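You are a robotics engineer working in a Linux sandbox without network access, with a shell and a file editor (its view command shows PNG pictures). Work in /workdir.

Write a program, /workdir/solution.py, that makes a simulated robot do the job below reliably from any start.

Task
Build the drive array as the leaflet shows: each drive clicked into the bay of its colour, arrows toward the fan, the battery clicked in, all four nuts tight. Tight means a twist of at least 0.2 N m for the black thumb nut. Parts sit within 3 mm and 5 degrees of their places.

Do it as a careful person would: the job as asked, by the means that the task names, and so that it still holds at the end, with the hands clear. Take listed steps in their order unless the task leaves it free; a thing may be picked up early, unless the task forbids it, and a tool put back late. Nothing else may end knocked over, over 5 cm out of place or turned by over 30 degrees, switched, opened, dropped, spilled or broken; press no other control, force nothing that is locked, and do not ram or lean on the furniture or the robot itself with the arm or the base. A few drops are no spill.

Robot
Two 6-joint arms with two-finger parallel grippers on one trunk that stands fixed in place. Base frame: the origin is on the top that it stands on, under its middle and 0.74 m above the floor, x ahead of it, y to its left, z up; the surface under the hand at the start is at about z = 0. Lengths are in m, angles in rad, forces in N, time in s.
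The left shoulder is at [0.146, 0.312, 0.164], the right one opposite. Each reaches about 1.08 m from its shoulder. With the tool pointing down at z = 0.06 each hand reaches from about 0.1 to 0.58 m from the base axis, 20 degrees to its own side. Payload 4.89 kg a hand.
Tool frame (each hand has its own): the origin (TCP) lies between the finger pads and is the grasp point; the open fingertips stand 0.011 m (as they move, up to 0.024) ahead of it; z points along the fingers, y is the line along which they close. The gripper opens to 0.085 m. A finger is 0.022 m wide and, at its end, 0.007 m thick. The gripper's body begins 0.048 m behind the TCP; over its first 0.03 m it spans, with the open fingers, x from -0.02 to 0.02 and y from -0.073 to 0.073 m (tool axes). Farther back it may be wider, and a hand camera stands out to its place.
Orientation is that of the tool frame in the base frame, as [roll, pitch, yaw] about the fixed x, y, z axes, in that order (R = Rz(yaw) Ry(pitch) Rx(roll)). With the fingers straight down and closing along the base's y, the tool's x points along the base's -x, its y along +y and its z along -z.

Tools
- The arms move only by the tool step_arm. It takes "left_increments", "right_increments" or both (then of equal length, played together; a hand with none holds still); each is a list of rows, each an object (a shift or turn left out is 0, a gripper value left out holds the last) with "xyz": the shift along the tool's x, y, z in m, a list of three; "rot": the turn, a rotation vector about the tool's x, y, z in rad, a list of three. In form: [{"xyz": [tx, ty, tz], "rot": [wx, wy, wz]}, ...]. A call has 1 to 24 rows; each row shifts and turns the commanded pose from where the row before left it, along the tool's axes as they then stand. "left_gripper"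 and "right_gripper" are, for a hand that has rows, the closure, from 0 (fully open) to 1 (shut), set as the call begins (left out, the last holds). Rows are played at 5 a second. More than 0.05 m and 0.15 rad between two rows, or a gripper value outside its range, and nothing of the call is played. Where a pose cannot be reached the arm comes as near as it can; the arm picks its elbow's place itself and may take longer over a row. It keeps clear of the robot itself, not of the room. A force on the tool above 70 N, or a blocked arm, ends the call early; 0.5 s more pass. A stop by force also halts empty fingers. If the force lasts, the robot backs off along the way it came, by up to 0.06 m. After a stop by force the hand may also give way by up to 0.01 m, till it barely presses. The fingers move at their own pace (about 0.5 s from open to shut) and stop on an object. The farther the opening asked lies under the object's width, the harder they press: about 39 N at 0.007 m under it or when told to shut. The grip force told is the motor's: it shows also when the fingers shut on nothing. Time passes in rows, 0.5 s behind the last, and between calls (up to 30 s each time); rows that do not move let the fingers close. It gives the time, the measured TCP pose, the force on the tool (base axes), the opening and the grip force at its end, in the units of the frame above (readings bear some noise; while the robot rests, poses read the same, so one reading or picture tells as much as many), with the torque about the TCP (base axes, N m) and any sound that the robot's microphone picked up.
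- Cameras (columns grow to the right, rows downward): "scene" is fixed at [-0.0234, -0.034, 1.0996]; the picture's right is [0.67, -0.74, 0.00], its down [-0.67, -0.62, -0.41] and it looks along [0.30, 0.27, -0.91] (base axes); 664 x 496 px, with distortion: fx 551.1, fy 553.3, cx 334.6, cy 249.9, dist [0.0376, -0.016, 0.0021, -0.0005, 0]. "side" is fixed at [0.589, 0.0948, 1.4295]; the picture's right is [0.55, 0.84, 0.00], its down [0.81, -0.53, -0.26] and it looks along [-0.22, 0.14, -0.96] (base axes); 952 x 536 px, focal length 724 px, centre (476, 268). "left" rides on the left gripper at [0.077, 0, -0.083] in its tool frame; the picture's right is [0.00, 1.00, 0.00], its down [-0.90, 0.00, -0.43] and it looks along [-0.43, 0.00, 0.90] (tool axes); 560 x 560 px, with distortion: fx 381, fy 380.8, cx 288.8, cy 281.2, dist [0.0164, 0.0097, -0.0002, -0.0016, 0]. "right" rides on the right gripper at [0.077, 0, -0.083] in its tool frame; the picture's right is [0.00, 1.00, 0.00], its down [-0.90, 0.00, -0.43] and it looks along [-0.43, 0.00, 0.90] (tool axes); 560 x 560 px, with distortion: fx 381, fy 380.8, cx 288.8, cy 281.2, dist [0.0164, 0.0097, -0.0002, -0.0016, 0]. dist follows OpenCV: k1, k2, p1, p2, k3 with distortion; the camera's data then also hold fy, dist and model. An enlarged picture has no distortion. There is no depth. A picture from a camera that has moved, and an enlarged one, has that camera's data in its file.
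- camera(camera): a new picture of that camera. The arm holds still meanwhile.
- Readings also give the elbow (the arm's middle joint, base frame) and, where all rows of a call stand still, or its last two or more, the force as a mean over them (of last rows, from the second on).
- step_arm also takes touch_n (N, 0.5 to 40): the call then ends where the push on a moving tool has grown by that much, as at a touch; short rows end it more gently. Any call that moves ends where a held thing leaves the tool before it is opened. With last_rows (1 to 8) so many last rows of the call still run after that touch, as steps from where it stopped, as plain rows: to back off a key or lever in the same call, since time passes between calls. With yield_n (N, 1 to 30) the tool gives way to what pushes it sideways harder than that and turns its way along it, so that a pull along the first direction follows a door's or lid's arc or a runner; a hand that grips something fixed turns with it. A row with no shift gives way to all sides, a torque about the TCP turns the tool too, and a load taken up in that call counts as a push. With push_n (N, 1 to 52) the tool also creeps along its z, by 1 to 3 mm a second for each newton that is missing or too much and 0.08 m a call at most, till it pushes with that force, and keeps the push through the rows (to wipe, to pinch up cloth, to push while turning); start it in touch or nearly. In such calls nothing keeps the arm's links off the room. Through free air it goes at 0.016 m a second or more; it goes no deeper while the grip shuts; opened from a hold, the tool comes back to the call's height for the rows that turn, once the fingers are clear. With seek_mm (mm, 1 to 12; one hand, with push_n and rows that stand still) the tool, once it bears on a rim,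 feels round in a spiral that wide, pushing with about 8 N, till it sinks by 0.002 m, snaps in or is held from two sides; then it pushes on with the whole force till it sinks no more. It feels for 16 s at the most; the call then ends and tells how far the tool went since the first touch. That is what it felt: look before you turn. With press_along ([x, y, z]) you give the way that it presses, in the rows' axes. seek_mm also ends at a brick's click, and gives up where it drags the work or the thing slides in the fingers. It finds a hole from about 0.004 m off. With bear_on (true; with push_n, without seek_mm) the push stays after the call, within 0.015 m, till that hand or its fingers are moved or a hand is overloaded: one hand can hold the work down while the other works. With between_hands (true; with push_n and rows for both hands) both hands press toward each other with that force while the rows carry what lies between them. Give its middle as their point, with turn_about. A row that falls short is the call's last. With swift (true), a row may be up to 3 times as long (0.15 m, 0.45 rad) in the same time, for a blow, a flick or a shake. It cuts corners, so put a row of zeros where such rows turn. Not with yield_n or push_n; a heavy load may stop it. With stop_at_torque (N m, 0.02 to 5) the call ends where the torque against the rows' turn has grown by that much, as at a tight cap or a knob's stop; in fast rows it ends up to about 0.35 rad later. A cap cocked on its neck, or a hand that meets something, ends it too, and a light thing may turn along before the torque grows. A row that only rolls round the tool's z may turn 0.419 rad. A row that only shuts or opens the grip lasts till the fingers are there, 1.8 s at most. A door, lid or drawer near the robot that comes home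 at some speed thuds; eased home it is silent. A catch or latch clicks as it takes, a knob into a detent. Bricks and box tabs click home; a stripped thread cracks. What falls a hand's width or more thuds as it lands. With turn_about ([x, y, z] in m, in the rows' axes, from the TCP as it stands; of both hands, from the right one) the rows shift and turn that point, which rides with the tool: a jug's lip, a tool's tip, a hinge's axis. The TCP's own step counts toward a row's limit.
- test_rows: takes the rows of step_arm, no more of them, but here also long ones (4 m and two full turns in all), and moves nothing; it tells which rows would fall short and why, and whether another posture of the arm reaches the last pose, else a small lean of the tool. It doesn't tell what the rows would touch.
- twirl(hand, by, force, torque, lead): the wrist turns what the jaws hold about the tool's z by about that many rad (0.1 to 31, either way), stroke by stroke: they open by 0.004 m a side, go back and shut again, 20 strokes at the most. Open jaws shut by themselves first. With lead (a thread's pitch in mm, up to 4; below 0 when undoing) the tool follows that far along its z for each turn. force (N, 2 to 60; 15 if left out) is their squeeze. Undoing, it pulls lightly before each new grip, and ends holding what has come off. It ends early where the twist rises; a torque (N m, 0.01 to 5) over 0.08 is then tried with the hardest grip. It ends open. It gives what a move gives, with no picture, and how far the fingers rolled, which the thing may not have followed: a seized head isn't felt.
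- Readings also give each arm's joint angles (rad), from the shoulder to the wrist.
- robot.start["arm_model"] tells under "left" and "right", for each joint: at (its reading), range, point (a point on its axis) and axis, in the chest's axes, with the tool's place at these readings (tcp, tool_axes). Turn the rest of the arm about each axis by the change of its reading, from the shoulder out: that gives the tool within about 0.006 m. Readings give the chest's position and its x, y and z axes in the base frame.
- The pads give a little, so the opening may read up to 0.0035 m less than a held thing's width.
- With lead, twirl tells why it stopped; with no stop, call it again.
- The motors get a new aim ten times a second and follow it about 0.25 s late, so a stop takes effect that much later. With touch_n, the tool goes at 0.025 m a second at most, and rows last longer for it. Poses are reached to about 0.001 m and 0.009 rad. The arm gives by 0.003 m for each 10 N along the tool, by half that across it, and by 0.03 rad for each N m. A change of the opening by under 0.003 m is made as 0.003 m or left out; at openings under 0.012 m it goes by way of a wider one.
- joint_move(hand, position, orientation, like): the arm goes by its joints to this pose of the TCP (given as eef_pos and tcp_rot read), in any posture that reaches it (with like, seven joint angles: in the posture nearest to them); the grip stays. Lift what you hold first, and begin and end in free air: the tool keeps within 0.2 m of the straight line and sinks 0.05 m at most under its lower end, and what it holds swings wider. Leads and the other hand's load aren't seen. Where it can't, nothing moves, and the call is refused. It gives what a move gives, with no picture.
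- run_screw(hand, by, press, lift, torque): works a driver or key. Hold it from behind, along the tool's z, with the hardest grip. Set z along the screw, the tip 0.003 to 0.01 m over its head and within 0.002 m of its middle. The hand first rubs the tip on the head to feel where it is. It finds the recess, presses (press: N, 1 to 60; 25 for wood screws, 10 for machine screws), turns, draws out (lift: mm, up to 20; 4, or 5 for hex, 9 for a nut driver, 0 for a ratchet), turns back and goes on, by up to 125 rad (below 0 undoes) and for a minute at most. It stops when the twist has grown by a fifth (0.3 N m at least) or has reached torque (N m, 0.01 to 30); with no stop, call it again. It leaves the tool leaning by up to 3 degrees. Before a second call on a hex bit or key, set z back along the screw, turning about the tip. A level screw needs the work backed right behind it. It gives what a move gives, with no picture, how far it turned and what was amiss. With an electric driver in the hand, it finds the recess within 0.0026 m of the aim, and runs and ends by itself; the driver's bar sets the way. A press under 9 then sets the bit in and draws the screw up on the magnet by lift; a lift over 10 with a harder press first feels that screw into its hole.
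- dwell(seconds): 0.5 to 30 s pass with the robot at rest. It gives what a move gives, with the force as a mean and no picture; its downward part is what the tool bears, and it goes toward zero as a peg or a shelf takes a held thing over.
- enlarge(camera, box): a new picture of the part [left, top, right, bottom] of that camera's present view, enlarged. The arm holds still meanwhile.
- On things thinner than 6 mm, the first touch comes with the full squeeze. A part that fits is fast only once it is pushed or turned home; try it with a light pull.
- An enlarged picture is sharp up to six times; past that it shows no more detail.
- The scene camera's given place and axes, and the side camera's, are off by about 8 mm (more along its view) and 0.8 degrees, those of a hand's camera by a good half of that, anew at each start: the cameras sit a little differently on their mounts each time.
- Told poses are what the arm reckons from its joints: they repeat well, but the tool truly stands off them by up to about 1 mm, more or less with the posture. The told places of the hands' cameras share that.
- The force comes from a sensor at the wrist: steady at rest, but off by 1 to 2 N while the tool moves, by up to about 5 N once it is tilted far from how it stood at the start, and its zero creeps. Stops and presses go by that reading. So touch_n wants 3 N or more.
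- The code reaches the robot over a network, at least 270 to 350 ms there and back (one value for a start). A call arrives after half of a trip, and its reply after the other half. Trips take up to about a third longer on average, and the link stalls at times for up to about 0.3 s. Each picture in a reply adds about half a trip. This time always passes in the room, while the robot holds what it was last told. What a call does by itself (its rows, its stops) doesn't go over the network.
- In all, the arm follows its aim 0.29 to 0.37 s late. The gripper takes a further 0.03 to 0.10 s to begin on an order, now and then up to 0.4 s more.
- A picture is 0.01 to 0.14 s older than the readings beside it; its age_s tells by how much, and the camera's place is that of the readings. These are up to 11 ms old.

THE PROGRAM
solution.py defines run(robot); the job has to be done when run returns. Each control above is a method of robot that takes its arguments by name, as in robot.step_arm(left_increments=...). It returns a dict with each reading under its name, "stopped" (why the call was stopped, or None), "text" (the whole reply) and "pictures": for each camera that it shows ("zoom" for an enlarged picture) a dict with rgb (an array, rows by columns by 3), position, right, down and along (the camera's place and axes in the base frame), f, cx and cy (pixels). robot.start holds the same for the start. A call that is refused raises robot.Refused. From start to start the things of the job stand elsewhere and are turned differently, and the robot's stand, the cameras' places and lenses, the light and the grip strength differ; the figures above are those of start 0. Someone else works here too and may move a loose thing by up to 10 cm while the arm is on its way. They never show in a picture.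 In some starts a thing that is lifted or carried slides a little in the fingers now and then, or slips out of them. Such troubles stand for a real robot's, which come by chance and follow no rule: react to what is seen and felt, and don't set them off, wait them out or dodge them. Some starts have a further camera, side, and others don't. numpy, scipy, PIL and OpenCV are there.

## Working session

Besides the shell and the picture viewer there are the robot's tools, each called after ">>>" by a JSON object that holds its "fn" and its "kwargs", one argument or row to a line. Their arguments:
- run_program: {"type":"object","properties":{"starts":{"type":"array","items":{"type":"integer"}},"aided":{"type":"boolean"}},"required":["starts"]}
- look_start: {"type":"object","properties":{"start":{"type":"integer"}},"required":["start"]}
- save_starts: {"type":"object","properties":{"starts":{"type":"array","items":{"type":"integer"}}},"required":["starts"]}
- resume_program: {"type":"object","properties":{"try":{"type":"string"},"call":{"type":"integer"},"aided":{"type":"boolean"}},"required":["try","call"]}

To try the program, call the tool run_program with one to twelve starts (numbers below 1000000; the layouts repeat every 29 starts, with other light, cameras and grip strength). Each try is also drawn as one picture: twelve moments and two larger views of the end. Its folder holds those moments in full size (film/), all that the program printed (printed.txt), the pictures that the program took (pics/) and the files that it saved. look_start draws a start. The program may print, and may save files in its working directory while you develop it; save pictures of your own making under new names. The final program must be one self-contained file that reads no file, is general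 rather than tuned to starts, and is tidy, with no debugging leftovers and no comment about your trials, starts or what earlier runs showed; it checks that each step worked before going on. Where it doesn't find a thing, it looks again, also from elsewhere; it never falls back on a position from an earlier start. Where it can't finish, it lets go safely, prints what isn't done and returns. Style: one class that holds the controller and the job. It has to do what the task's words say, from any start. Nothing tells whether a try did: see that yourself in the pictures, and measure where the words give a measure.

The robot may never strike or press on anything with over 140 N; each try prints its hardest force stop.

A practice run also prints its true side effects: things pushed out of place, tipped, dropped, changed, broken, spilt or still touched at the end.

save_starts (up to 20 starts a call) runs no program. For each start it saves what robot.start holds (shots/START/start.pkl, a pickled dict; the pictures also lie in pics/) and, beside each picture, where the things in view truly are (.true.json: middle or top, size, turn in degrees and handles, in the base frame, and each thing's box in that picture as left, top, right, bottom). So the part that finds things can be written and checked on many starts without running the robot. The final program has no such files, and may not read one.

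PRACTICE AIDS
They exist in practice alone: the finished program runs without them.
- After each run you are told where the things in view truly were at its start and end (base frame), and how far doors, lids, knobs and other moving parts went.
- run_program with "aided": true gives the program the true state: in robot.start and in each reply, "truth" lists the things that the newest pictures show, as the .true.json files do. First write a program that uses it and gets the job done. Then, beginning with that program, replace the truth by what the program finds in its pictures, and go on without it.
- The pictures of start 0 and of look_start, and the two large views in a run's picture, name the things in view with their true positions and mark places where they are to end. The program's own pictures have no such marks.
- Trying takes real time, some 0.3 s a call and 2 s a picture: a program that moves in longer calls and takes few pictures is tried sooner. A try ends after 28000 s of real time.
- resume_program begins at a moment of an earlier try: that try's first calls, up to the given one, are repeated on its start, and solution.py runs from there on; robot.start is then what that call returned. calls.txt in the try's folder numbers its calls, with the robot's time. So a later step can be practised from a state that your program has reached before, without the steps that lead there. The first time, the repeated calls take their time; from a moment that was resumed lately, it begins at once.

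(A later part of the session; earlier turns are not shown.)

```bash
cd /workdir; ls runs/026_start193; grep -n -E "track_chassis|target nut|fit target|STEP|step" runs/026_start193/log.txt | head -120
```

```text
calls.txt
film
film.png
index.pkl
log.txt
pics
printed.txt
solution.py
1:1 step R 2s [610.0 -470.5 419.6] [-0.0 0.1 -180.0] F [-0.2 0.4 -1.0] g85.1  
2:2 step R 3s [480.1 -470.2 479.5] [-0.0 0.2 -180.0] F [-0.3 0.2 0.2] g85.1  
3:3 step L 5s [546.9 126.0 419.4] [0.0 0.2 179.9] F [-0.2 0.4 -0.1] g85.1  
4:4 step L 6s [479.3 126.3 479.3] [0.0 0.2 179.9] F [0.1 0.1 0.0] g85.1  
5:6 step L 11s [21.6 253.0 694.8] [-0.2 0.2 128.4] F [-0.1 0.4 0.2] g85.1  
6:8 step R 17s [274.4 246.2 362.7] [0.1 -16.9 -108.1] F [-0.6 0.6 0.4] g85.1 c=0.0 
8:11 step R 23s [239.9 111.8 247.6] [0.2 -8.4 167.5] F [0.1 1.4 -0.2] g85.1 c=0.0 
10:14 step R 27s [214.5 235.9 282.6] [0.0 -16.9 -152.5] F [-0.5 0.4 0.4] g85.1 c=0.0 
12:17 step R 31s [213.0 86.0 245.4] [-0.1 5.8 -107.0] F [0.4 0.6 -0.7] g85.1 c=0.0 
14:20 step R 34s [341.9 130.7 282.3] [-0.1 -16.9 -106.9] F [-0.4 -0.4 0.5] g85.1 c=0.0 
16:23 step R 39s [113.9 63.7 326.3] [-0.0 -8.7 -61.1] F [-0.7 0.1 -0.5] g85.1 c=0.0 
18:26 step R 43s [168.6 136.9 219.6] [-0.1 -20.1 -21.1] F [0.2 0.2 -0.8] g85.1 c=0.0 
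20:29 step R 46s [252.1 233.7 281.5] [-0.1 -17.3 -38.0] F [-0.0 -0.2 -0.6] g85.1 c=0.0 
23:32 step R 52s [306.2 320.3 344.6] [-0.1 -20.0 38.0] F [0.0 0.5 -0.9] g85.1 c=0.0 
25:35 step R 56s [299.9 210.3 344.6] [0.2 -20.2 -26.6] F [-0.3 -0.2 -1.4] g85.1 c=0.0 
27:38 step R 62s [396.6 53.7 345.1] [0.1 -20.2 -125.5] F [-0.4 -0.0 0.6] g85.1 c=0.0 
29:41 step R 65s [409.4 -138.2 344.6] [0.1 -20.1 -141.1] F [-0.3 0.3 0.1] g85.1 c=0.0 
31:44 step R 69s [421.2 -310.9 344.8] [-0.1 -20.1 -163.0] F [-0.6 0.3 0.9] g85.1 c=0.0 
33:47 step R 73s [167.4 -277.1 345.2] [0.1 -20.0 -127.0] F [-0.8 0.4 0.1] g85.1 c=0.0 
35:50 step R 76s [146.2 -115.9 344.9] [-0.0 -20.0 -105.9] F [-1.0 0.9 1.0] g85.1 c=0.0 
37:53 step R 80s [138.8 65.2 344.5] [0.2 -19.8 -99.1] F [-0.0 0.3 0.7] g85.1 c=0.0 
39:56 step R 85s [192.4 172.8 344.2] [0.1 -20.1 173.5] F [-0.3 0.2 0.4] g85.1 c=0.0 
41:59 step R 89s [192.6 354.1 344.5] [0.2 -20.2 174.6] F [-0.7 1.1 1.6] g85.1 c=0.0 
53:62 step R 124s [22.1 -250.8 695.5] [0.1 0.0 -128.8] F [-0.5 -0.4 -0.3] g85.1  
54:64 step L 129s [211.6 105.1 248.5] [-0.1 -8.6 33.0] F [1.0 -0.4 -0.9] g85.1 c=0.0 
56:67 step L 133s [318.4 37.2 283.1] [0.1 -16.9 73.0] F [0.1 0.8 -0.2] g85.1 c=0.0 
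58:70 step L 137s [212.5 144.6 245.9] [-0.2 5.9 119.0] F [0.3 -0.9 0.1] g85.1 c=0.0 
60:73 step L 141s [154.8 20.0 283.0] [-0.1 -17.1 119.0] F [0.1 1.1 0.8] g85.1 c=0.0 
62:76 step L 145s [265.3 229.5 326.8] [-0.0 -8.4 164.5] F [0.4 0.9 0.8] g85.1 c=0.0 
64:79 step L 149s [280.2 140.3 220.2] [0.1 -19.4 -155.0] F [0.4 -0.0 1.9] g85.1 c=0.0 
66:82 step L 153s [290.9 13.2 283.0] [0.0 -17.0 -172.4] F [-0.1 0.2 2.0] g85.1 c=0.0 
71:87 step L 162s [359.2 383.1 131.2] [0.1 0.1 -102.9] F [0.2 0.7 -0.0] g32.4 c=0.62 
74:89 step L 164s [360.6 383.2 117.0] [0.1 0.1 -102.4] F [0.3 -0.2 0.7] g32.4  
75:90 step L 167s [360.7 383.1 82.6] [0.1 0.1 -102.4] F [0.3 0.2 0.3] g32.4 touch_n=5 
76:91 step L 169s [360.6 383.1 82.7] [0.1 0.1 -102.4] F [-0.0 -0.2 0.6] g20.0 c=1.0 
77:92 step L 171s [360.5 383.1 117.3] [0.1 0.1 -102.4] F [0.3 0.0 -1.7] g20.0 touch_n=15 
78:94 step L 178s [228.3 200.2 138.1] [-0.2 -0.1 180.0] F [0.6 -0.2 -1.2] g20.0  
82:  fit track_chassis chassis 0.86 [228.4 89.9 45.3] y-0.0 t0.2 from first start [0.0 0.2 0.3]
84:96 step L 181s [230.6 199.0 125.3] [0.2 -0.7 -180.0] F [0.4 -0.6 -0.7] g20.0  
85:97 step L 182s [229.7 198.9 124.1] [-0.3 -1.1 -180.0] F [0.3 0.9 -0.6] g20.0  
86:98 step L 184s [228.6 199.1 124.8] [-0.7 0.0 180.0] F [0.4 -0.1 -0.4] g20.0  
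87:99 step L 187s [228.6 199.0 110.6] [-0.6 0.0 180.0] F [0.8 -0.8 -0.3] g20.0 touch_n=4 
88:100 step L 190s [228.5 199.4 92.4] [-0.5 0.0 179.9] F [-7.3 2.0 31.1] g20.0 touch_n=30 heard: snap | stopped in row 10 (left hand): TOUCH
89:101 step L 191s [228.5 199.4 92.4] [-0.5 0.0 179.9] F [0.6 0.0 -3.0] g20.0  
90:102 step L 193s [228.9 199.4 93.3] [-0.5 0.0 179.9] F [0.1 0.1 0.1] g27.1 c=0.68 
91:103 step L 195s [228.6 199.3 152.9] [-0.5 0.1 179.9] F [-0.5 0.3 0.5] g27.1  
93:  fit track_chassis chassis 0.84 [228.4 89.8 45.3] y-0.0 t0.2 from first start [0.1 -0.1 0.3]
98:108 step L 200s [242.1 271.1 164.7] [0.4 -7.6 179.8] F [0.2 0.7 0.8] g24.4 c=0.71 
101:110 step L 203s [242.1 270.1 150.3] [0.3 -8.1 179.8] F [0.4 0.1 1.0] g24.4  
102:111 step L 205s [241.9 270.2 114.8] [0.3 -8.1 179.8] F [0.4 0.5 1.4] g24.4 touch_n=5 
103:112 step L 208s [241.9 270.2 114.9] [0.3 -8.1 179.8] F [0.6 0.3 2.0] g12.9 c=1.0 
104:113 step L 210s [241.5 270.4 149.9] [0.3 -8.1 179.8] F [0.1 0.4 -0.3] g12.9 touch_n=15 
105:115 step L 216s [229.8 132.1 170.4] [0.3 -8.1 179.8] F [0.5 -0.1 -0.3] g12.9  
109:  fit track_chassis chassis 0.87 [228.4 89.8 44.8] y0.0 t0.1 from first start [-0.0 -0.0 -0.2]
111:117 step L 218s [230.5 130.8 157.9] [0.2 -8.6 179.8] F [0.2 -0.0 0.0] g12.9  
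112:118 step L 221s [230.6 131.0 142.4] [0.2 -8.6 179.8] F [0.0 0.1 -0.1] g12.9 touch_n=4 
113:119 step L 224s [230.0 130.7 125.0] [0.1 -8.7 179.8] F [-8.4 5.8 29.6] g12.9 touch_n=30 heard: snap | stopped in row 10 (left hand): TOUCH
114:120 step L 225s [230.0 130.7 125.0] [0.1 -8.6 179.8] F [0.4 0.0 -1.7] g12.9  
115:121 step L 227s [230.0 130.7 125.0] [0.1 -8.6 179.8] F [0.3 0.2 0.5] g20.5 c=0.76 
116:122 step L 229s [230.6 130.8 185.6] [0.1 -8.6 179.8] F [-0.7 0.5 1.1] g20.5  
118:  fit track_chassis chassis 0.82 [228.4 89.7 44.8] y-0.0 t0.1 from first start [-0.0 -0.0 -0.2]
122:125 step L 237s [25.4 254.5 696.4] [0.1 -0.2 128.4] F [-0.4 0.6 0.5] g20.5  
124:129 step R 244s [241.9 309.1 164.1] [-0.1 -0.1 179.7] F [-0.3 0.3 0.3] g24.8 c=0.71 
127:131 step R 246s [240.5 311.4 149.9] [0.4 0.6 179.7] F [-0.1 -0.1 0.0] g24.8  
128:132 step R 248s [240.5 310.0 149.7] [-0.2 -0.3 -179.8] F [-0.3 -0.4 -0.1] g24.8  
129:133 step R 250s [240.8 311.4 149.7] [0.3 -0.4 -179.8] F [-0.2 -0.1 0.6] g24.8  
130:134 step R 252s [239.8 311.4 114.9] [0.3 -0.4 -179.8] F [0.1 -0.3 0.5] g24.8 touch_n=5 
131:135 step R 254s [239.9 311.3 114.9] [0.3 -0.4 -179.8] F [0.3 -0.7 1.3] g13.1 c=1.0 
132:136 step R 257s [240.0 311.2 149.9] [0.2 -0.4 -179.8] F [-0.1 0.8 -0.9] g12.9 touch_n=15 
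133:138 step R 263s [228.6 63.8 168.8] [-0.1 0.0 179.7] F [0.4 0.2 -0.9] g12.9  
137:  fit track_chassis chassis 0.90 [228.5 90.7 44.9] y0.0 t0.0 from first start [0.1 0.9 -0.1]
139:140 step R 265s [227.5 64.8 157.2] [-0.6 0.1 -179.8] F [0.4 0.0 -1.1] g12.9  
140:141 step R 268s [227.6 64.7 142.0] [-0.6 0.1 -179.8] F [-0.7 -0.1 -0.9] g12.9 touch_n=4 
141:142 step R 271s [227.7 65.2 125.0] [-0.4 0.1 -179.9] F [-3.6 -6.0 28.6] g12.9 touch_n=30 heard: snap | stopped in row 10 (right hand): TOUCH
142:143 step R 272s [227.7 65.2 125.0] [-0.4 0.1 -179.9] F [0.0 0.6 -2.8] g12.9  
143:144 step R 274s [227.7 65.3 125.2] [-0.4 0.1 -179.8] F [-0.2 0.4 0.1] g20.5 c=0.76 
144:145 step R 276s [227.6 65.3 185.8] [-0.4 0.1 -179.9] F [-0.9 -0.4 -0.1] g20.5  
146:  fit track_chassis chassis 0.86 [228.1 90.5 45.1] y0.0 t0.0 from first start [-0.3 -0.2 0.1]
151:150 step R 286s [245.5 378.2 169.0] [0.9 0.1 -8.0] F [-0.3 0.3 0.8] g25.3 c=0.71 
152:151 step R 288s [242.2 389.3 164.2] [1.0 0.1 -0.3] F [-0.2 0.0 0.2] g25.3 c=0.71 
155:153 step R 290s [240.3 389.7 150.1] [0.4 -0.9 0.2] F [0.0 0.5 0.9] g25.3  
156:154 step R 291s [240.4 391.0 150.4] [-0.1 -0.8 0.2] F [0.0 -0.2 1.0] g25.3  
157:155 step R 294s [240.3 390.8 114.6] [-0.1 -0.8 0.2] F [-0.6 -0.2 1.2] g25.3 touch_n=5 
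158:156 step R 296s [240.3 390.8 114.9] [-0.1 -0.5 0.2] F [-0.3 -0.3 0.8] g13.1 c=1.0 
159:157 step R 299s [240.4 390.9 150.1] [-0.0 -0.5 0.2] F [-0.8 -0.2 -0.4] g12.9 touch_n=15 
160:159 step R 304s [229.4 96.6 169.2] [-0.2 -0.2 -0.3] F [0.5 0.4 -0.8] g12.9  
164:  fit track_chassis chassis 0.87 [228.4 90.7 44.8] y0.1 t0.1 from first start [0.3 0.2 -0.2]
166:161 step R 307s [229.1 100.4 156.2] [-0.1 -0.2 0.2] F [0.6 0.4 -0.9] g12.9  
167:162 step R 308s [229.2 99.1 157.0] [-0.2 -0.2 0.2] F [0.2 0.4 -0.4] g12.9  
168:163 step R 310s [228.8 99.1 155.6] [0.2 -0.8 0.2] F [0.2 0.2 -0.6] g12.9  
169:164 step R 312s [229.3 99.4 149.9] [0.2 -0.8 0.2] F [-0.4 -0.2 0.8] g12.9 touch_n=4 stopped in row 6 (right hand): TOUCH
170:165 step R 313s [229.3 99.2 162.4] [0.3 -0.8 0.2] F [0.0 0.5 -0.5] g12.9  
171:166 step R 315s [230.7 97.8 170.8] [0.2 -0.8 -0.3] F [-0.0 0.1 -0.9] g12.9  
175:  fit track_chassis chassis 0.88 [228.4 90.5 45.0] y0.1 t0.1 from first start [0.1 -0.3 0.0]
177:168 step R 317s [229.9 99.2 156.1] [-0.2 -0.2 0.3] F [0.6 0.1 -0.5] g12.9  
178:169 step R 320s [229.5 99.0 141.0] [-0.2 -0.2 0.2] F [-0.3 -0.7 -0.2] g12.9 touch_n=4 
179:170 step R 324s [229.1 98.7 125.0] [-0.2 -0.2 0.2] F [-3.8 -6.5 27.1] g12.9 touch_n=30 heard: snap
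180:171 step R 325s [228.9 98.4 125.0] [-0.1 -0.3 0.2] F [-0.8 -1.1 0.8] g12.9  OFF 12
181:172 step R 327s [229.0 99.5 125.0] [0.0 0.0 0.2] F [-0.3 -0.6 0.4] g20.5 c=0.76 
182:173 step R 329s [229.3 99.2 185.2] [0.0 0.1 0.2] F [0.0 -0.6 0.5] g20.5  
184:  fit track_chassis chassis 0.84 [228.6 90.5 44.9] y0.1 t0.0 from first start [0.1 0.1 -0.1]
189:178 step R 335s [242.7 349.2 164.0] [-0.0 0.0 -0.3] F [0.2 0.7 0.7] g25.3 c=0.71 
192:180 step R 338s [240.7 350.7 150.1] [-0.4 0.5 0.2] F [0.4 0.6 0.6] g25.3  
193:181 step R 340s [240.8 350.8 115.1] [-0.4 0.5 0.2] F [-0.8 0.4 0.0] g25.3 touch_n=5 
194:182 step R 343s [240.8 350.8 115.2] [-0.4 0.5 0.2] F [-1.1 0.1 0.5] g13.1 c=1.0 
195:183 step R 345s [240.5 350.5 150.0] [-0.4 0.5 0.2] F [0.7 0.1 -0.7] g13.1 touch_n=15 
196:185 step R 350s [229.1 163.7 170.6] [-0.0 0.0 -0.2] F [0.4 -0.3 -1.0] g12.9  
200:  fit track_chassis chassis 0.85 [228.1 90.3 45.4] y-0.1 t0.1 from first start [-0.5 -0.2 0.4]
202:187 step R 352s [229.5 164.7 156.4] [0.1 0.5 -0.2] F [-0.2 0.1 -0.7] g12.9  
203:188 step R 356s [229.4 164.8 141.4] [0.1 0.5 -0.2] F [-0.5 0.4 -1.0] g12.9 touch_n=4 
204:189 step R 359s [229.1 164.5 125.2] [-0.0 0.6 -0.2] F [-4.1 -6.8 26.6] g12.9 touch_n=30 heard: snap
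205:190 step R 360s [228.9 164.2 125.3] [0.1 0.6 -0.2] F [-0.7 -1.9 0.7] g12.9  OFF 11
206:191 step R 362s [228.9 164.2 125.2] [0.1 0.6 -0.2] F [0.2 -0.3 0.2] g20.5 c=0.76 
207:192 step R 364s [229.1 164.8 185.0] [0.1 0.5 -0.2] F [-0.6 -0.3 0.8] g20.5  
209:  fit track_chassis chassis 0.81 [228.3 90.6 45.1] y-0.1 t0.1 from first start [0.2 0.3 0.1]
214:197 step R 376s [372.3 -95.1 159.6] [0.5 0.4 -172.5] F [0.0 -0.2 1.2] g37.3 c=0.56 
215:198 step R 377s [374.5 -106.2 157.7] [0.5 0.4 -179.7] F [0.4 -0.1 0.5] g37.3 c=0.56 
218:200 step R 380s [374.7 -104.1 142.0] [0.1 1.0 -179.7] F [-0.2 -0.1 0.1] g37.3  
219:201 step R 381s [376.0 -104.6 142.2] [0.0 0.5 -179.7] F [-0.4 -0.5 0.2] g37.3  
220:202 step R 383s [376.2 -103.2 141.9] [1.0 -0.2 -179.7] F [-0.4 0.3 0.2] g37.3  
```

```bash
cd /workdir; grep -n -E "fit track_chassis" runs/026_start193/log.txt | cut -c1-150; cat runs/026_start193/printed.txt | tail -20
```

```text
82:  fit track_chassis chassis 0.86 [228.4 89.9 45.3] y-0.0 t0.2 from first start [0.0 0.2 0.3]
93:  fit track_chassis chassis 0.84 [228.4 89.8 45.3] y-0.0 t0.2 from first start [0.1 -0.1 0.3]
109:  fit track_chassis chassis 0.87 [228.4 89.8 44.8] y0.0 t0.1 from first start [-0.0 -0.0 -0.2]
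118:  fit track_chassis chassis 0.82 [228.4 89.7 44.8] y-0.0 t0.1 from first start [-0.0 -0.0 -0.2]
137:  fit track_chassis chassis 0.90 [228.5 90.7 44.9] y0.0 t0.0 from first start [0.1 0.9 -0.1]
146:  fit track_chassis chassis 0.86 [228.1 90.5 45.1] y0.0 t0.0 from first start [-0.3 -0.2 0.1]
164:  fit track_chassis chassis 0.87 [228.4 90.7 44.8] y0.1 t0.1 from first start [0.3 0.2 -0.2]
175:  fit track_chassis chassis 0.88 [228.4 90.5 45.0] y0.1 t0.1 from first start [0.1 -0.3 0.0]
184:  fit track_chassis chassis 0.84 [228.6 90.5 44.9] y0.1 t0.0 from first start [0.1 0.1 -0.1]
200:  fit track_chassis chassis 0.85 [228.1 90.3 45.4] y-0.1 t0.1 from first start [-0.5 -0.2 0.4]
209:  fit track_chassis chassis 0.81 [228.3 90.6 45.1] y-0.1 t0.1 from first start [0.2 0.3 0.1]
228:  fit track_chassis chassis 0.87 [228.3 90.7 45.1] y0.0 t0.1 from first start [-0.0 0.1 0.1]
237:  fit track_chassis chassis 0.85 [228.7 90.7 45.3] y-0.0 t0.1 from first start [0.4 -0.0 0.3]
255:  fit track_chassis chassis 0.84 [228.4 90.7 45.1] y-0.0 t0.1 from first start [-0.3 0.0 0.1]
264:  fit track_chassis chassis 0.83 [228.2 90.6 45.2] y-0.0 t0.1 from first start [-0.2 -0.1 0.2]
281:  fit track_chassis chassis 0.74 [228.5 90.9 45.1] y-0.0 t0.1 from first start [0.3 0.3 0.1]
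294:  fit track_chassis chassis 0.78 [228.6 90.6 45.1] y0.0 t0.0 from first start [0.0 -0.3 0.1]
310:  fit track_chassis chassis 0.82 [228.7 90.7 45.2] y0.1 t0.1 from first start [0.2 0.1 0.2]
322:  fit track_chassis chassis 0.80 [228.5 90.4 45.1] y0.0 t0.1 from first start [-0.4 -0.4 0.1]
340:  fit track_chassis chassis 0.78 [228.5 90.7 45.4] y-0.1 t0.1 from first start [0.0 0.3 0.4]
352:  fit track_chassis chassis 0.82 [228.6 90.8 45.4] y-0.0 t0.1 from first start [-0.1 0.3 0.4]
370:  fit track_chassis chassis 0.77 [228.3 90.9 45.0] y0.0 t0.1 from first start [-0.3 0.1 0.0]
383:  fit track_chassis chassis 0.82 [228.3 91.0 45.3] y0.1 t0.1 from first start [-0.2 0.3 0.3]
390:  fit track_chassis chassis 0.81 [228.6 90.6 44.9] y0.1 t0.1 from first start [0.3 -0.4 -0.1]
The drive array is built.
```

```bash
cd /workdir; cat src/e_job.py
```

```text
    # ------------------------------------------------------------ handling a part

    def take(self, part, way):
        """Checks from above that the part is still there, and grips it."""
        part.pose, grip = way.source, way.grip
        if not self.travel(backed(part.pose @ grip.pose, self.hover(part)), grip.gap):
            self.shunned.append(part.pose @ grip.pose)
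            raise RuntimeError('the hand cannot get over it')
        views, solids = [self.photo(self.surroundings(part, 0.012))], self.solids(part)
        starts = [part.pose @ pose(shift) for shift in ((0, 0, 0), (0.002, 0.002, 0), (-0.002, -0.002, 0), (0.002, -0.002, 0), (-0.002, 0.002, 0))]
        score, T = best_fit(views, SHAPES[part.kind], starts, (0.002, 0.002, 0.001, 0.015, 0.015, 0.05), solids, 0.003)
        if score < 0.5 or (part.kind in DRIVES and T[2, 2] > 0.9 and support(views, SHAPES[part.kind], T @ spin(np.pi), solids) > score):
            part.support = 0
            raise RuntimeError('it is not where it was')
        part.pose, take = T, T @ grip.pose
        self.settle(backed(take, 0.035), (0, 0, 0.02))
        goal = shifted(self.aim[self.hand], take[:3, 3] - backed(take, 0.035)[:3, 3])
        if not self.glide(goal, stride=0.005, touch_n=5, rest=1):
            self.shunned.append(take)
            if apart(self.tool(), take)[0] > 0.003:
                raise RuntimeError('the fingers met something on their way down')
            self.rise(0.002)
        self.follow([], 0, rest=4)
        if abs(self.opening() - grip.width) > 0.0025:
            self.follow([], grip.gap, rest=3)
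            raise RuntimeError('the fingers did not get hold of it')
        nominal = inverse(grip.pose)
        part.in_hand = shifted(nominal, ((inverse(self.tool()) @ T)[:3, 3] - nominal[:3, 3]) * (1, 0, 1))
        part.grip, part.source, self.held, self.heard = grip, T, part, ''

    def lift(self):
        if not self.rise(LIFT, stride=0.007, touch_n=15, rest=0):
            self.release()
            raise RuntimeError('it is stuck')

    def measure(self, *points):
        """Finds how the held part sits in the fingers, where it may have slid or sagged; returns a view that takes in the points."""
        part = self.held
        view = self.photo(np.concatenate([self.surroundings(part, 0.012), *points]))
        expected = view.tool @ part.in_hand
        closing = np.abs(expected[:3, :3].T @ view.tool[:3, 1])
        give = np.r_[0.0007 * closing + (0.0007 if part.kind == 'plate' else 0.002) * (1 - closing), 0.008 + 0.03 * closing]
        form, solids = SHAPES[part.kind], self.solids(part)
        pads = view.tool @ pose((0, 0, finger_lead(part.grip.width) - 0.008))
        sagged = [pads @ lean(angle) @ inverse(pads) @ expected for angle in (-0.21, -0.14, -0.07, 0.07, 0.14, 0.21)]
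        score, T = best_fit([view], form, [raised(expected, -slide) for slide in np.arange(-1, 6) * 0.0025] + sagged, give, solids, 0.002)
        if score < 0.62:
            chance = np.random.default_rng(0)
            starts = [pads @ pose(chance.normal(0, 0.003, 3) * (1, 0, 1)) @ lean(chance.normal(0, 0.15)) @ inverse(pads) @ raised(expected, -0.004)
                      for _ in range(40)]
            score, T = best_fit([view], form, [T] + starts, 3 * give, solids, 0.003)
        if score > 0.45:
            part.in_hand, part.pose = inverse(view.tool) @ T, T
        return view

    def foot_height(self, part, goal):
        """How high the held part is over its goal."""
        return (self.tool() @ part.in_hand)[2, 3] - goal[2, 3]

    def release(self):
        gap, self.held = min(self.held.grip.width + 0.007, OPEN), None
        self.follow([], gap, rest=3)

    def set_down(self, goals):
        """Sets the held part down at the first of the goals that the hand can get to, or else where it came from."""
        part = self.held
        goals = [*goals, part.source]
        puts = np.array(goals) @ inverse(part.in_hand)
        room = self.clearance(self.hand, raised(puts, 0.002), min(part.grip.width + 0.007, OPEN), self.obstacles(part))
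        for k in [*np.flatnonzero(room[:-1] > -0.002)[:8], -1]:
            if self.travel(raised(puts[k], LIFT)):
                self.measure()
                self.glide(raised(goals[k] @ inverse(part.in_hand), 0.012), stride=0.02)
                break
        self.rise(-self.foot_height(part, goals[k]) - 0.008, stride=0.003, touch_n=3.5)
        self.release()
        part.sure = False
        self.glide(backed(self.aim[self.hand], 0.05), stride=0.02)

    def turn_up(self, part):
        """Sets a part that cannot be taken straight to its place down on a free spot: upright, or else with room to turn it."""
        for stances in ([np.eye(4)], lying(part.kind), [lean(np.pi)]):
            goals = [goal for goal in self.resting_places(part, stances) if goal[2, 2] > 0.9 or self.can_turn(part, goal)]
            if way := self.choose(part, turning_grips(part.kind), goals, 0.015):
                self.take(part, way)
                self.lift()
                self.set_down([goals[way.goal], *goals])
                return True
        return False

    def drag(self, part):
        """Draws a lying part that no grip can reach toward free space, under the shut fingertips."""
        plumb = part.pose[:3, 3] + np.linspace(0.08, 0, 81)[:, None] * UP
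        top = plumb[np.argmax(box_gaps(plumb, boxes_of([part])) <= 0)]
        points, crowd, boxes = load_points(part.kind, part.pose), self.crowd(part), self.obstacles(part)
        shifts = sorted(sides_of(ring(0.1, 16), 0)[0], key=lambda shift: -box_gaps(points + shift * [[[0.3]], [[0.6]], [[1]]], crowd).min(1).sum())
        tips = np.array([pose(top) @ spin(yaw) @ DOWN @ lean(tilt) @ pose((0, 0, -finger_lead(0)))
                         for tilt in (0, 0.35, -0.35, 0.6, -0.6) for yaw in np.arange(8) * np.pi / 4])
        for hand, shift in itertools.product(sorted(HANDS, key=lambda hand: hand != self.hand), shifts[:3]):
            spare = self.clearance(hand, [*tips, *shifted(tips, shift), *raised(tips, 0.03)], 0, boxes).reshape(3, -1).min(0)
            for tip in tips[spare > 0][:12]:
                if self.in_reach(hand, raised(tip, 0.03), 0, [tip, shifted(tip, shift)]) and self.travel(raised(tip, 0.03), 0):
                    self.rise(-0.036, stride=0.003, touch_n=3.5)
                    self.play(rows_along(self.aim[hand], line(self.aim[hand], shifted(self.aim[hand], shift), 0.004)), push_n=4)
                    self.rise(0.05)
                    self.look_again(part)
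                    return True
        return False

    def target(self, part, seat, view):
        """Where the part belongs, going by a view from above that place."""
        if part.kind in BAYS or part.kind == 'sleeve':
            self.track_chassis(view)
        if part.kind in ROUND:
            top = self.chassis @ pose((*seat[:2, 3], POST_TOP))
            for span in (1, 5):
                starts = [top @ pose((x, y, 0)) for x, y in itertools.product(np.arange(-span, span + 1) * 0.0015, repeat=2)]
                score, T = best_fit([view], SHAPES['post'], starts, (0.002, 0.002, 0.0003, 0.003, 0.003, 0.01), self.solids(), 0.001)
                if score > 0.55:
                    self.move_chassis(shifted(self.chassis, (T - top)[:3, 3]))
                if score > 0.55 or part.kind == 'sleeve':
                    break
            else:
                raise RuntimeError('its post is not to be seen')
        return self.chassis @ seat

    def feel_in(self):
        """Lets the hand feel for the opening under the part that it has set on a rim."""
        self.play([{}] * 3, push_n=9, seek_mm=3, press_along=(-self.tool()[2, :3]).tolist())

    def straighten(self, part, goal, depth):
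        """Eases a part that has gone in askew a little way back and into line with its place."""
        self.glide(raised(goal @ inverse(part.in_hand), min(self.foot_height(part, goal) + 0.004, depth - 0.008)))

    def rock(self):
        """Wiggles the held plate under a light push, so that no corner stays caught on a post's shoulder."""
        moves = ('rot', (0, 0, 0.009)), ('xyz', (0, 0.001, 0)), ('xyz', (0.001, 0, 0))
        for reach in (1, 2):
            self.play([{key: [times * reach * value for value in move]} for key, move in moves for times in (1, 0, -2, 0, 1, 0, 0)], push_n=5)

    def enter(self, part, seat, depth):
        """Lines the held part up with its bay or post and lowers it till it is surely in."""
        kind, foot = part.kind, pose((0, 0, -SIZES[part.kind][2] / 2))
        # A nut sinks only 5 mm before its thread bears, so it is felt in unless it has plainly done that.
        rim, doubtful = (depth - 0.002, depth - 0.0045) if kind == 'nut' else (depth - 0.0055,) * 2
        for attempt in range(5):
            over = raised(self.chassis @ seat @ inverse(part.in_hand), depth + (0.04 if kind in ROUND else 0.02))
            if not (self.glide(over) if attempt else self.travel(over)):
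                raise RuntimeError('the hand cannot get to its place')
            mouth = raised(self.chassis @ seat @ foot, depth)
            view = self.measure(box_points(mouth, (0.03, 0.03, 0.02) if kind == 'nut' else (0.13, 0.11, 0.01)))
            if kind == 'nut' and (slant(part.in_hand) > 0.06 or abs(part.in_hand[0, 3]) > 0.0025):
                raise RuntimeError('it sits askew in the fingers')
            goal = self.target(part, seat, view)
            self.settle(raised(goal @ inverse(part.in_hand), depth + 0.006), (part.in_hand @ foot)[:3, 3])
            self.rise(-0.015, stride=0.002, touch_n=4)
            if self.foot_height(part, goal) > doubtful and attempt >= (2 if kind in BAYS else 0 if kind == 'nut' else 1):
                self.feel_in()
                if kind in BAYS and self.foot_height(part, goal) < rim:
                    self.measure()
                    self.straighten(part, goal, depth)
            if self.foot_height(part, goal) < rim and np.linalg.norm((part.pose - goal)[:2, 3]) < 0.005:
                return
            self.rise(max(depth - self.foot_height(part, goal), 0) + 0.012, rest=0)
        raise RuntimeError('it does not go in')

    def offset(self, part):
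        """Looks at a part that has been let go in its place, and tells how it stands off that."""
        frame = self.surroundings(part, 0.045 if part.kind in BAYS or part.kind == 'sleeve' else 0.015)
        views = self.views_round(part.pose[:3, 3], 0.33, frame) if part.kind == 'plate' else [self.photo(frame)]
        if part.kind in BAYS or part.kind == 'sleeve':
            self.track_chassis(views[0])
        home = self.chassis @ part.seat
        twists = (0, 0.17, 0.35) if part.kind == 'nut' else (0,)
        starts = [raised(home, height) @ spin(twist) for height in (0, 0.003, 0.006, 0.01) for twist in twists]
        give = (0.0015, 0.0015, 0.003, 0.02, 0.02, 0.2 if part.kind == 'nut' else 0.02)
        score, T = best_fit(views, SHAPES[part.kind], starts, give, self.solids(part), 0.002)
        if score < 0.5:
            raise RuntimeError('it is not to be seen in its place')
        part.pose = T
        return inverse(home) @ T

    def press(self, part):
        """Presses a part in its bay home from above with the shut fingers."""
        top = apply(part.pose, (0, 0, SIZES[part.kind][2] / 2))
        self.glide(shifted(self.aim[self.hand], top + 0.03 * UP - apply(self.aim[self.hand], (0, 0, finger_lead(0)))), gap=0, rest=4)
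        self.rise(-0.043, stride=0.003, touch_n=32 if part.kind in CLICKING else 12, rest=3)
        self.rise(0.05, gap=part.grip.gap)

    def push_home(self, part):
        """Pushes the entered part down, lets it go, and checks that it has clicked and sits in its place."""
        clicks, goal = part.kind in CLICKING, self.chassis @ part.seat
        for _ in range(4):
            self.rise(-self.foot_height(part, goal) - (0.011 if clicks else 0.002), stride=0.004, touch_n=30 if clicks else 12, rest=3)
            if self.foot_height(part, goal) < 0.008:
                break
            if part.kind not in BAYS:
                self.feel_in()
        if part.kind == 'plate':
            self.rock()
        self.rise(self.tool()[2, 3] - self.aim[self.hand][2, 3] + 0.0005, rest=1)
        self.release()
        self.rise(0.06)
        for look in range(3):
            if is_home(part.kind, self.offset(part)) and (look == 2 or not clicks or 'snap' in self.heard):
                return
            if part.kind in BAYS and look < 2:
                self.press(part)
            elif part.kind == 'plate' and look < 1:
                self.change_hands()
            else:
                raise RuntimeError('it does not sit in its place')

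    def tighten(self, part):
        """Runs the entered nut down its post and tightens it."""
        self.held, arm = None, self.arms[self.hand]
        for _ in range(4):
            self.note(self.robot.twirl(hand=self.hand, by=25, lead=PITCH_MM, torque=NUT_TORQUE))
            self.aim[self.hand], tight = self.tool(), 'rose to the torque' in self.now['text']
            roll = posture_for(arm, self.tool())[5]
            self.glide(raised(self.tool(), 0.02) @ spin(np.clip(roll, arm.low[5] + 0.1, arm.high[5] - 0.1) - roll), gap=0.04)
            if is_home('nut', self.offset(part)) and tight:
                self.rise(0.04)
                return
            upright = pose(part.pose[:3, 3]) @ spin(heading(self.tool() @ DOWN))
            self.settle(upright @ DOWN @ pose((0, 0, 0.004 - finger_lead(0.026))), (0, 0, 0.02))
        raise RuntimeError('it does not get tight')

    def install(self, part):
        """Takes a part to its place and returns True, or sets it down better for the next attempt."""
        seats, depth = self.seats(part)
        begun = [seat for seat in seats if is_entered(part.kind, inverse(self.chassis @ seat) @ part.pose, depth)]
        way = self.choose(part, seating_grips(part.kind), [self.chassis @ seat for seat in begun or seats], depth)
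        if way is None:
            firm = {'nut': True, 'plate': part.pose[2, 2] > 0}.get(part.kind, slant(part.pose) > 0.3)
            if self.turn_up(part) or (firm and self.drag(part)):
                return False
            raise RuntimeError('no grip on it is in reach')
        seat = (begun or seats)[way.goal]
        if part.kind == 'plate' and not begun and self.travel(raised(self.chassis @ seat @ way.grip.pose, 0.15), OPEN):
            self.track_chassis(self.photo(box_points(self.chassis @ pose((0, 0, 0.05)), (0.15, 0.29, 0.1))))
        self.take(part, way)
        if not begun:
            self.lift()
            self.enter(part, seat, depth)
        elif part.kind not in ROUND:
            self.straighten(part, self.chassis @ seat, depth)
        part.seat = seat
        if part.kind == 'nut':
            self.tighten(part)
        else:
            self.push_home(part)
        part.pose = self.chassis @ seat
        return True

    def recover(self, part):
        """Frees the hand after a mishap and finds out where the part is now."""
        self.forget(part)
        self.parts.append(part)
        part.seat = None
        if self.held:
            with contextlib.suppress(RuntimeError):
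                self.rise(0.02)
                self.set_down(self.resting_places(part, [np.eye(4)]))
                return
        self.glide(backed(self.aim[self.hand], 0.04), stride=0.02)
        if not (part.support and self.inspect(part)):
            self.look_again(part)

    # ------------------------------------------------------------ the job

    def prepare(self):
        for self.hand in HANDS:
            self.withdraw()
        self.change_hands()
        self.find_chassis()
        self.unseen = 0.135
        self.calibrate()
        self.scan(*self.survey(), dict.fromkeys(sum(STEPS, ())))
        self.unseen = -1
        self.change_hands()
        self.calibrate()

    def do_step(self, kinds):
        """Installs the parts of one step of the leaflet; one that keeps giving trouble waits till after the others."""
        waiting, mishaps = list(kinds), 0
        for _ in range(3 * len(kinds) + 12):
            part = self.find(waiting[0])
            if part is None:
                raise RuntimeError(f'no loose part is to be found for: {waiting[0]}')
            try:
                if self.install(part):
                    waiting, mishaps = waiting[1:], 0
            except self.troubles as trouble:
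                print(f'{part.kind}: {trouble}')
                self.recover(part)
                mishaps += 1
                if mishaps % 3 == 0:
                    waiting.append(waiting.pop(0))
            if not waiting:
                return
        raise RuntimeError('too many attempts have failed')

    def work(self):
        try:
            self.prepare()
            for kinds in STEPS:
                self.do_step(kinds)
            print('The drive array is built.')
        except self.troubles as trouble:
            missing = list(sum(STEPS, ()))
            for part in self.parts:
                if part.seat is not None:
                    missing.remove(part.kind)
            print(f'Stopped: {trouble}. Not done: {", ".join(missing)}.')
        if self.held:
            self.set_down([])
        self.rise(0.08)
```

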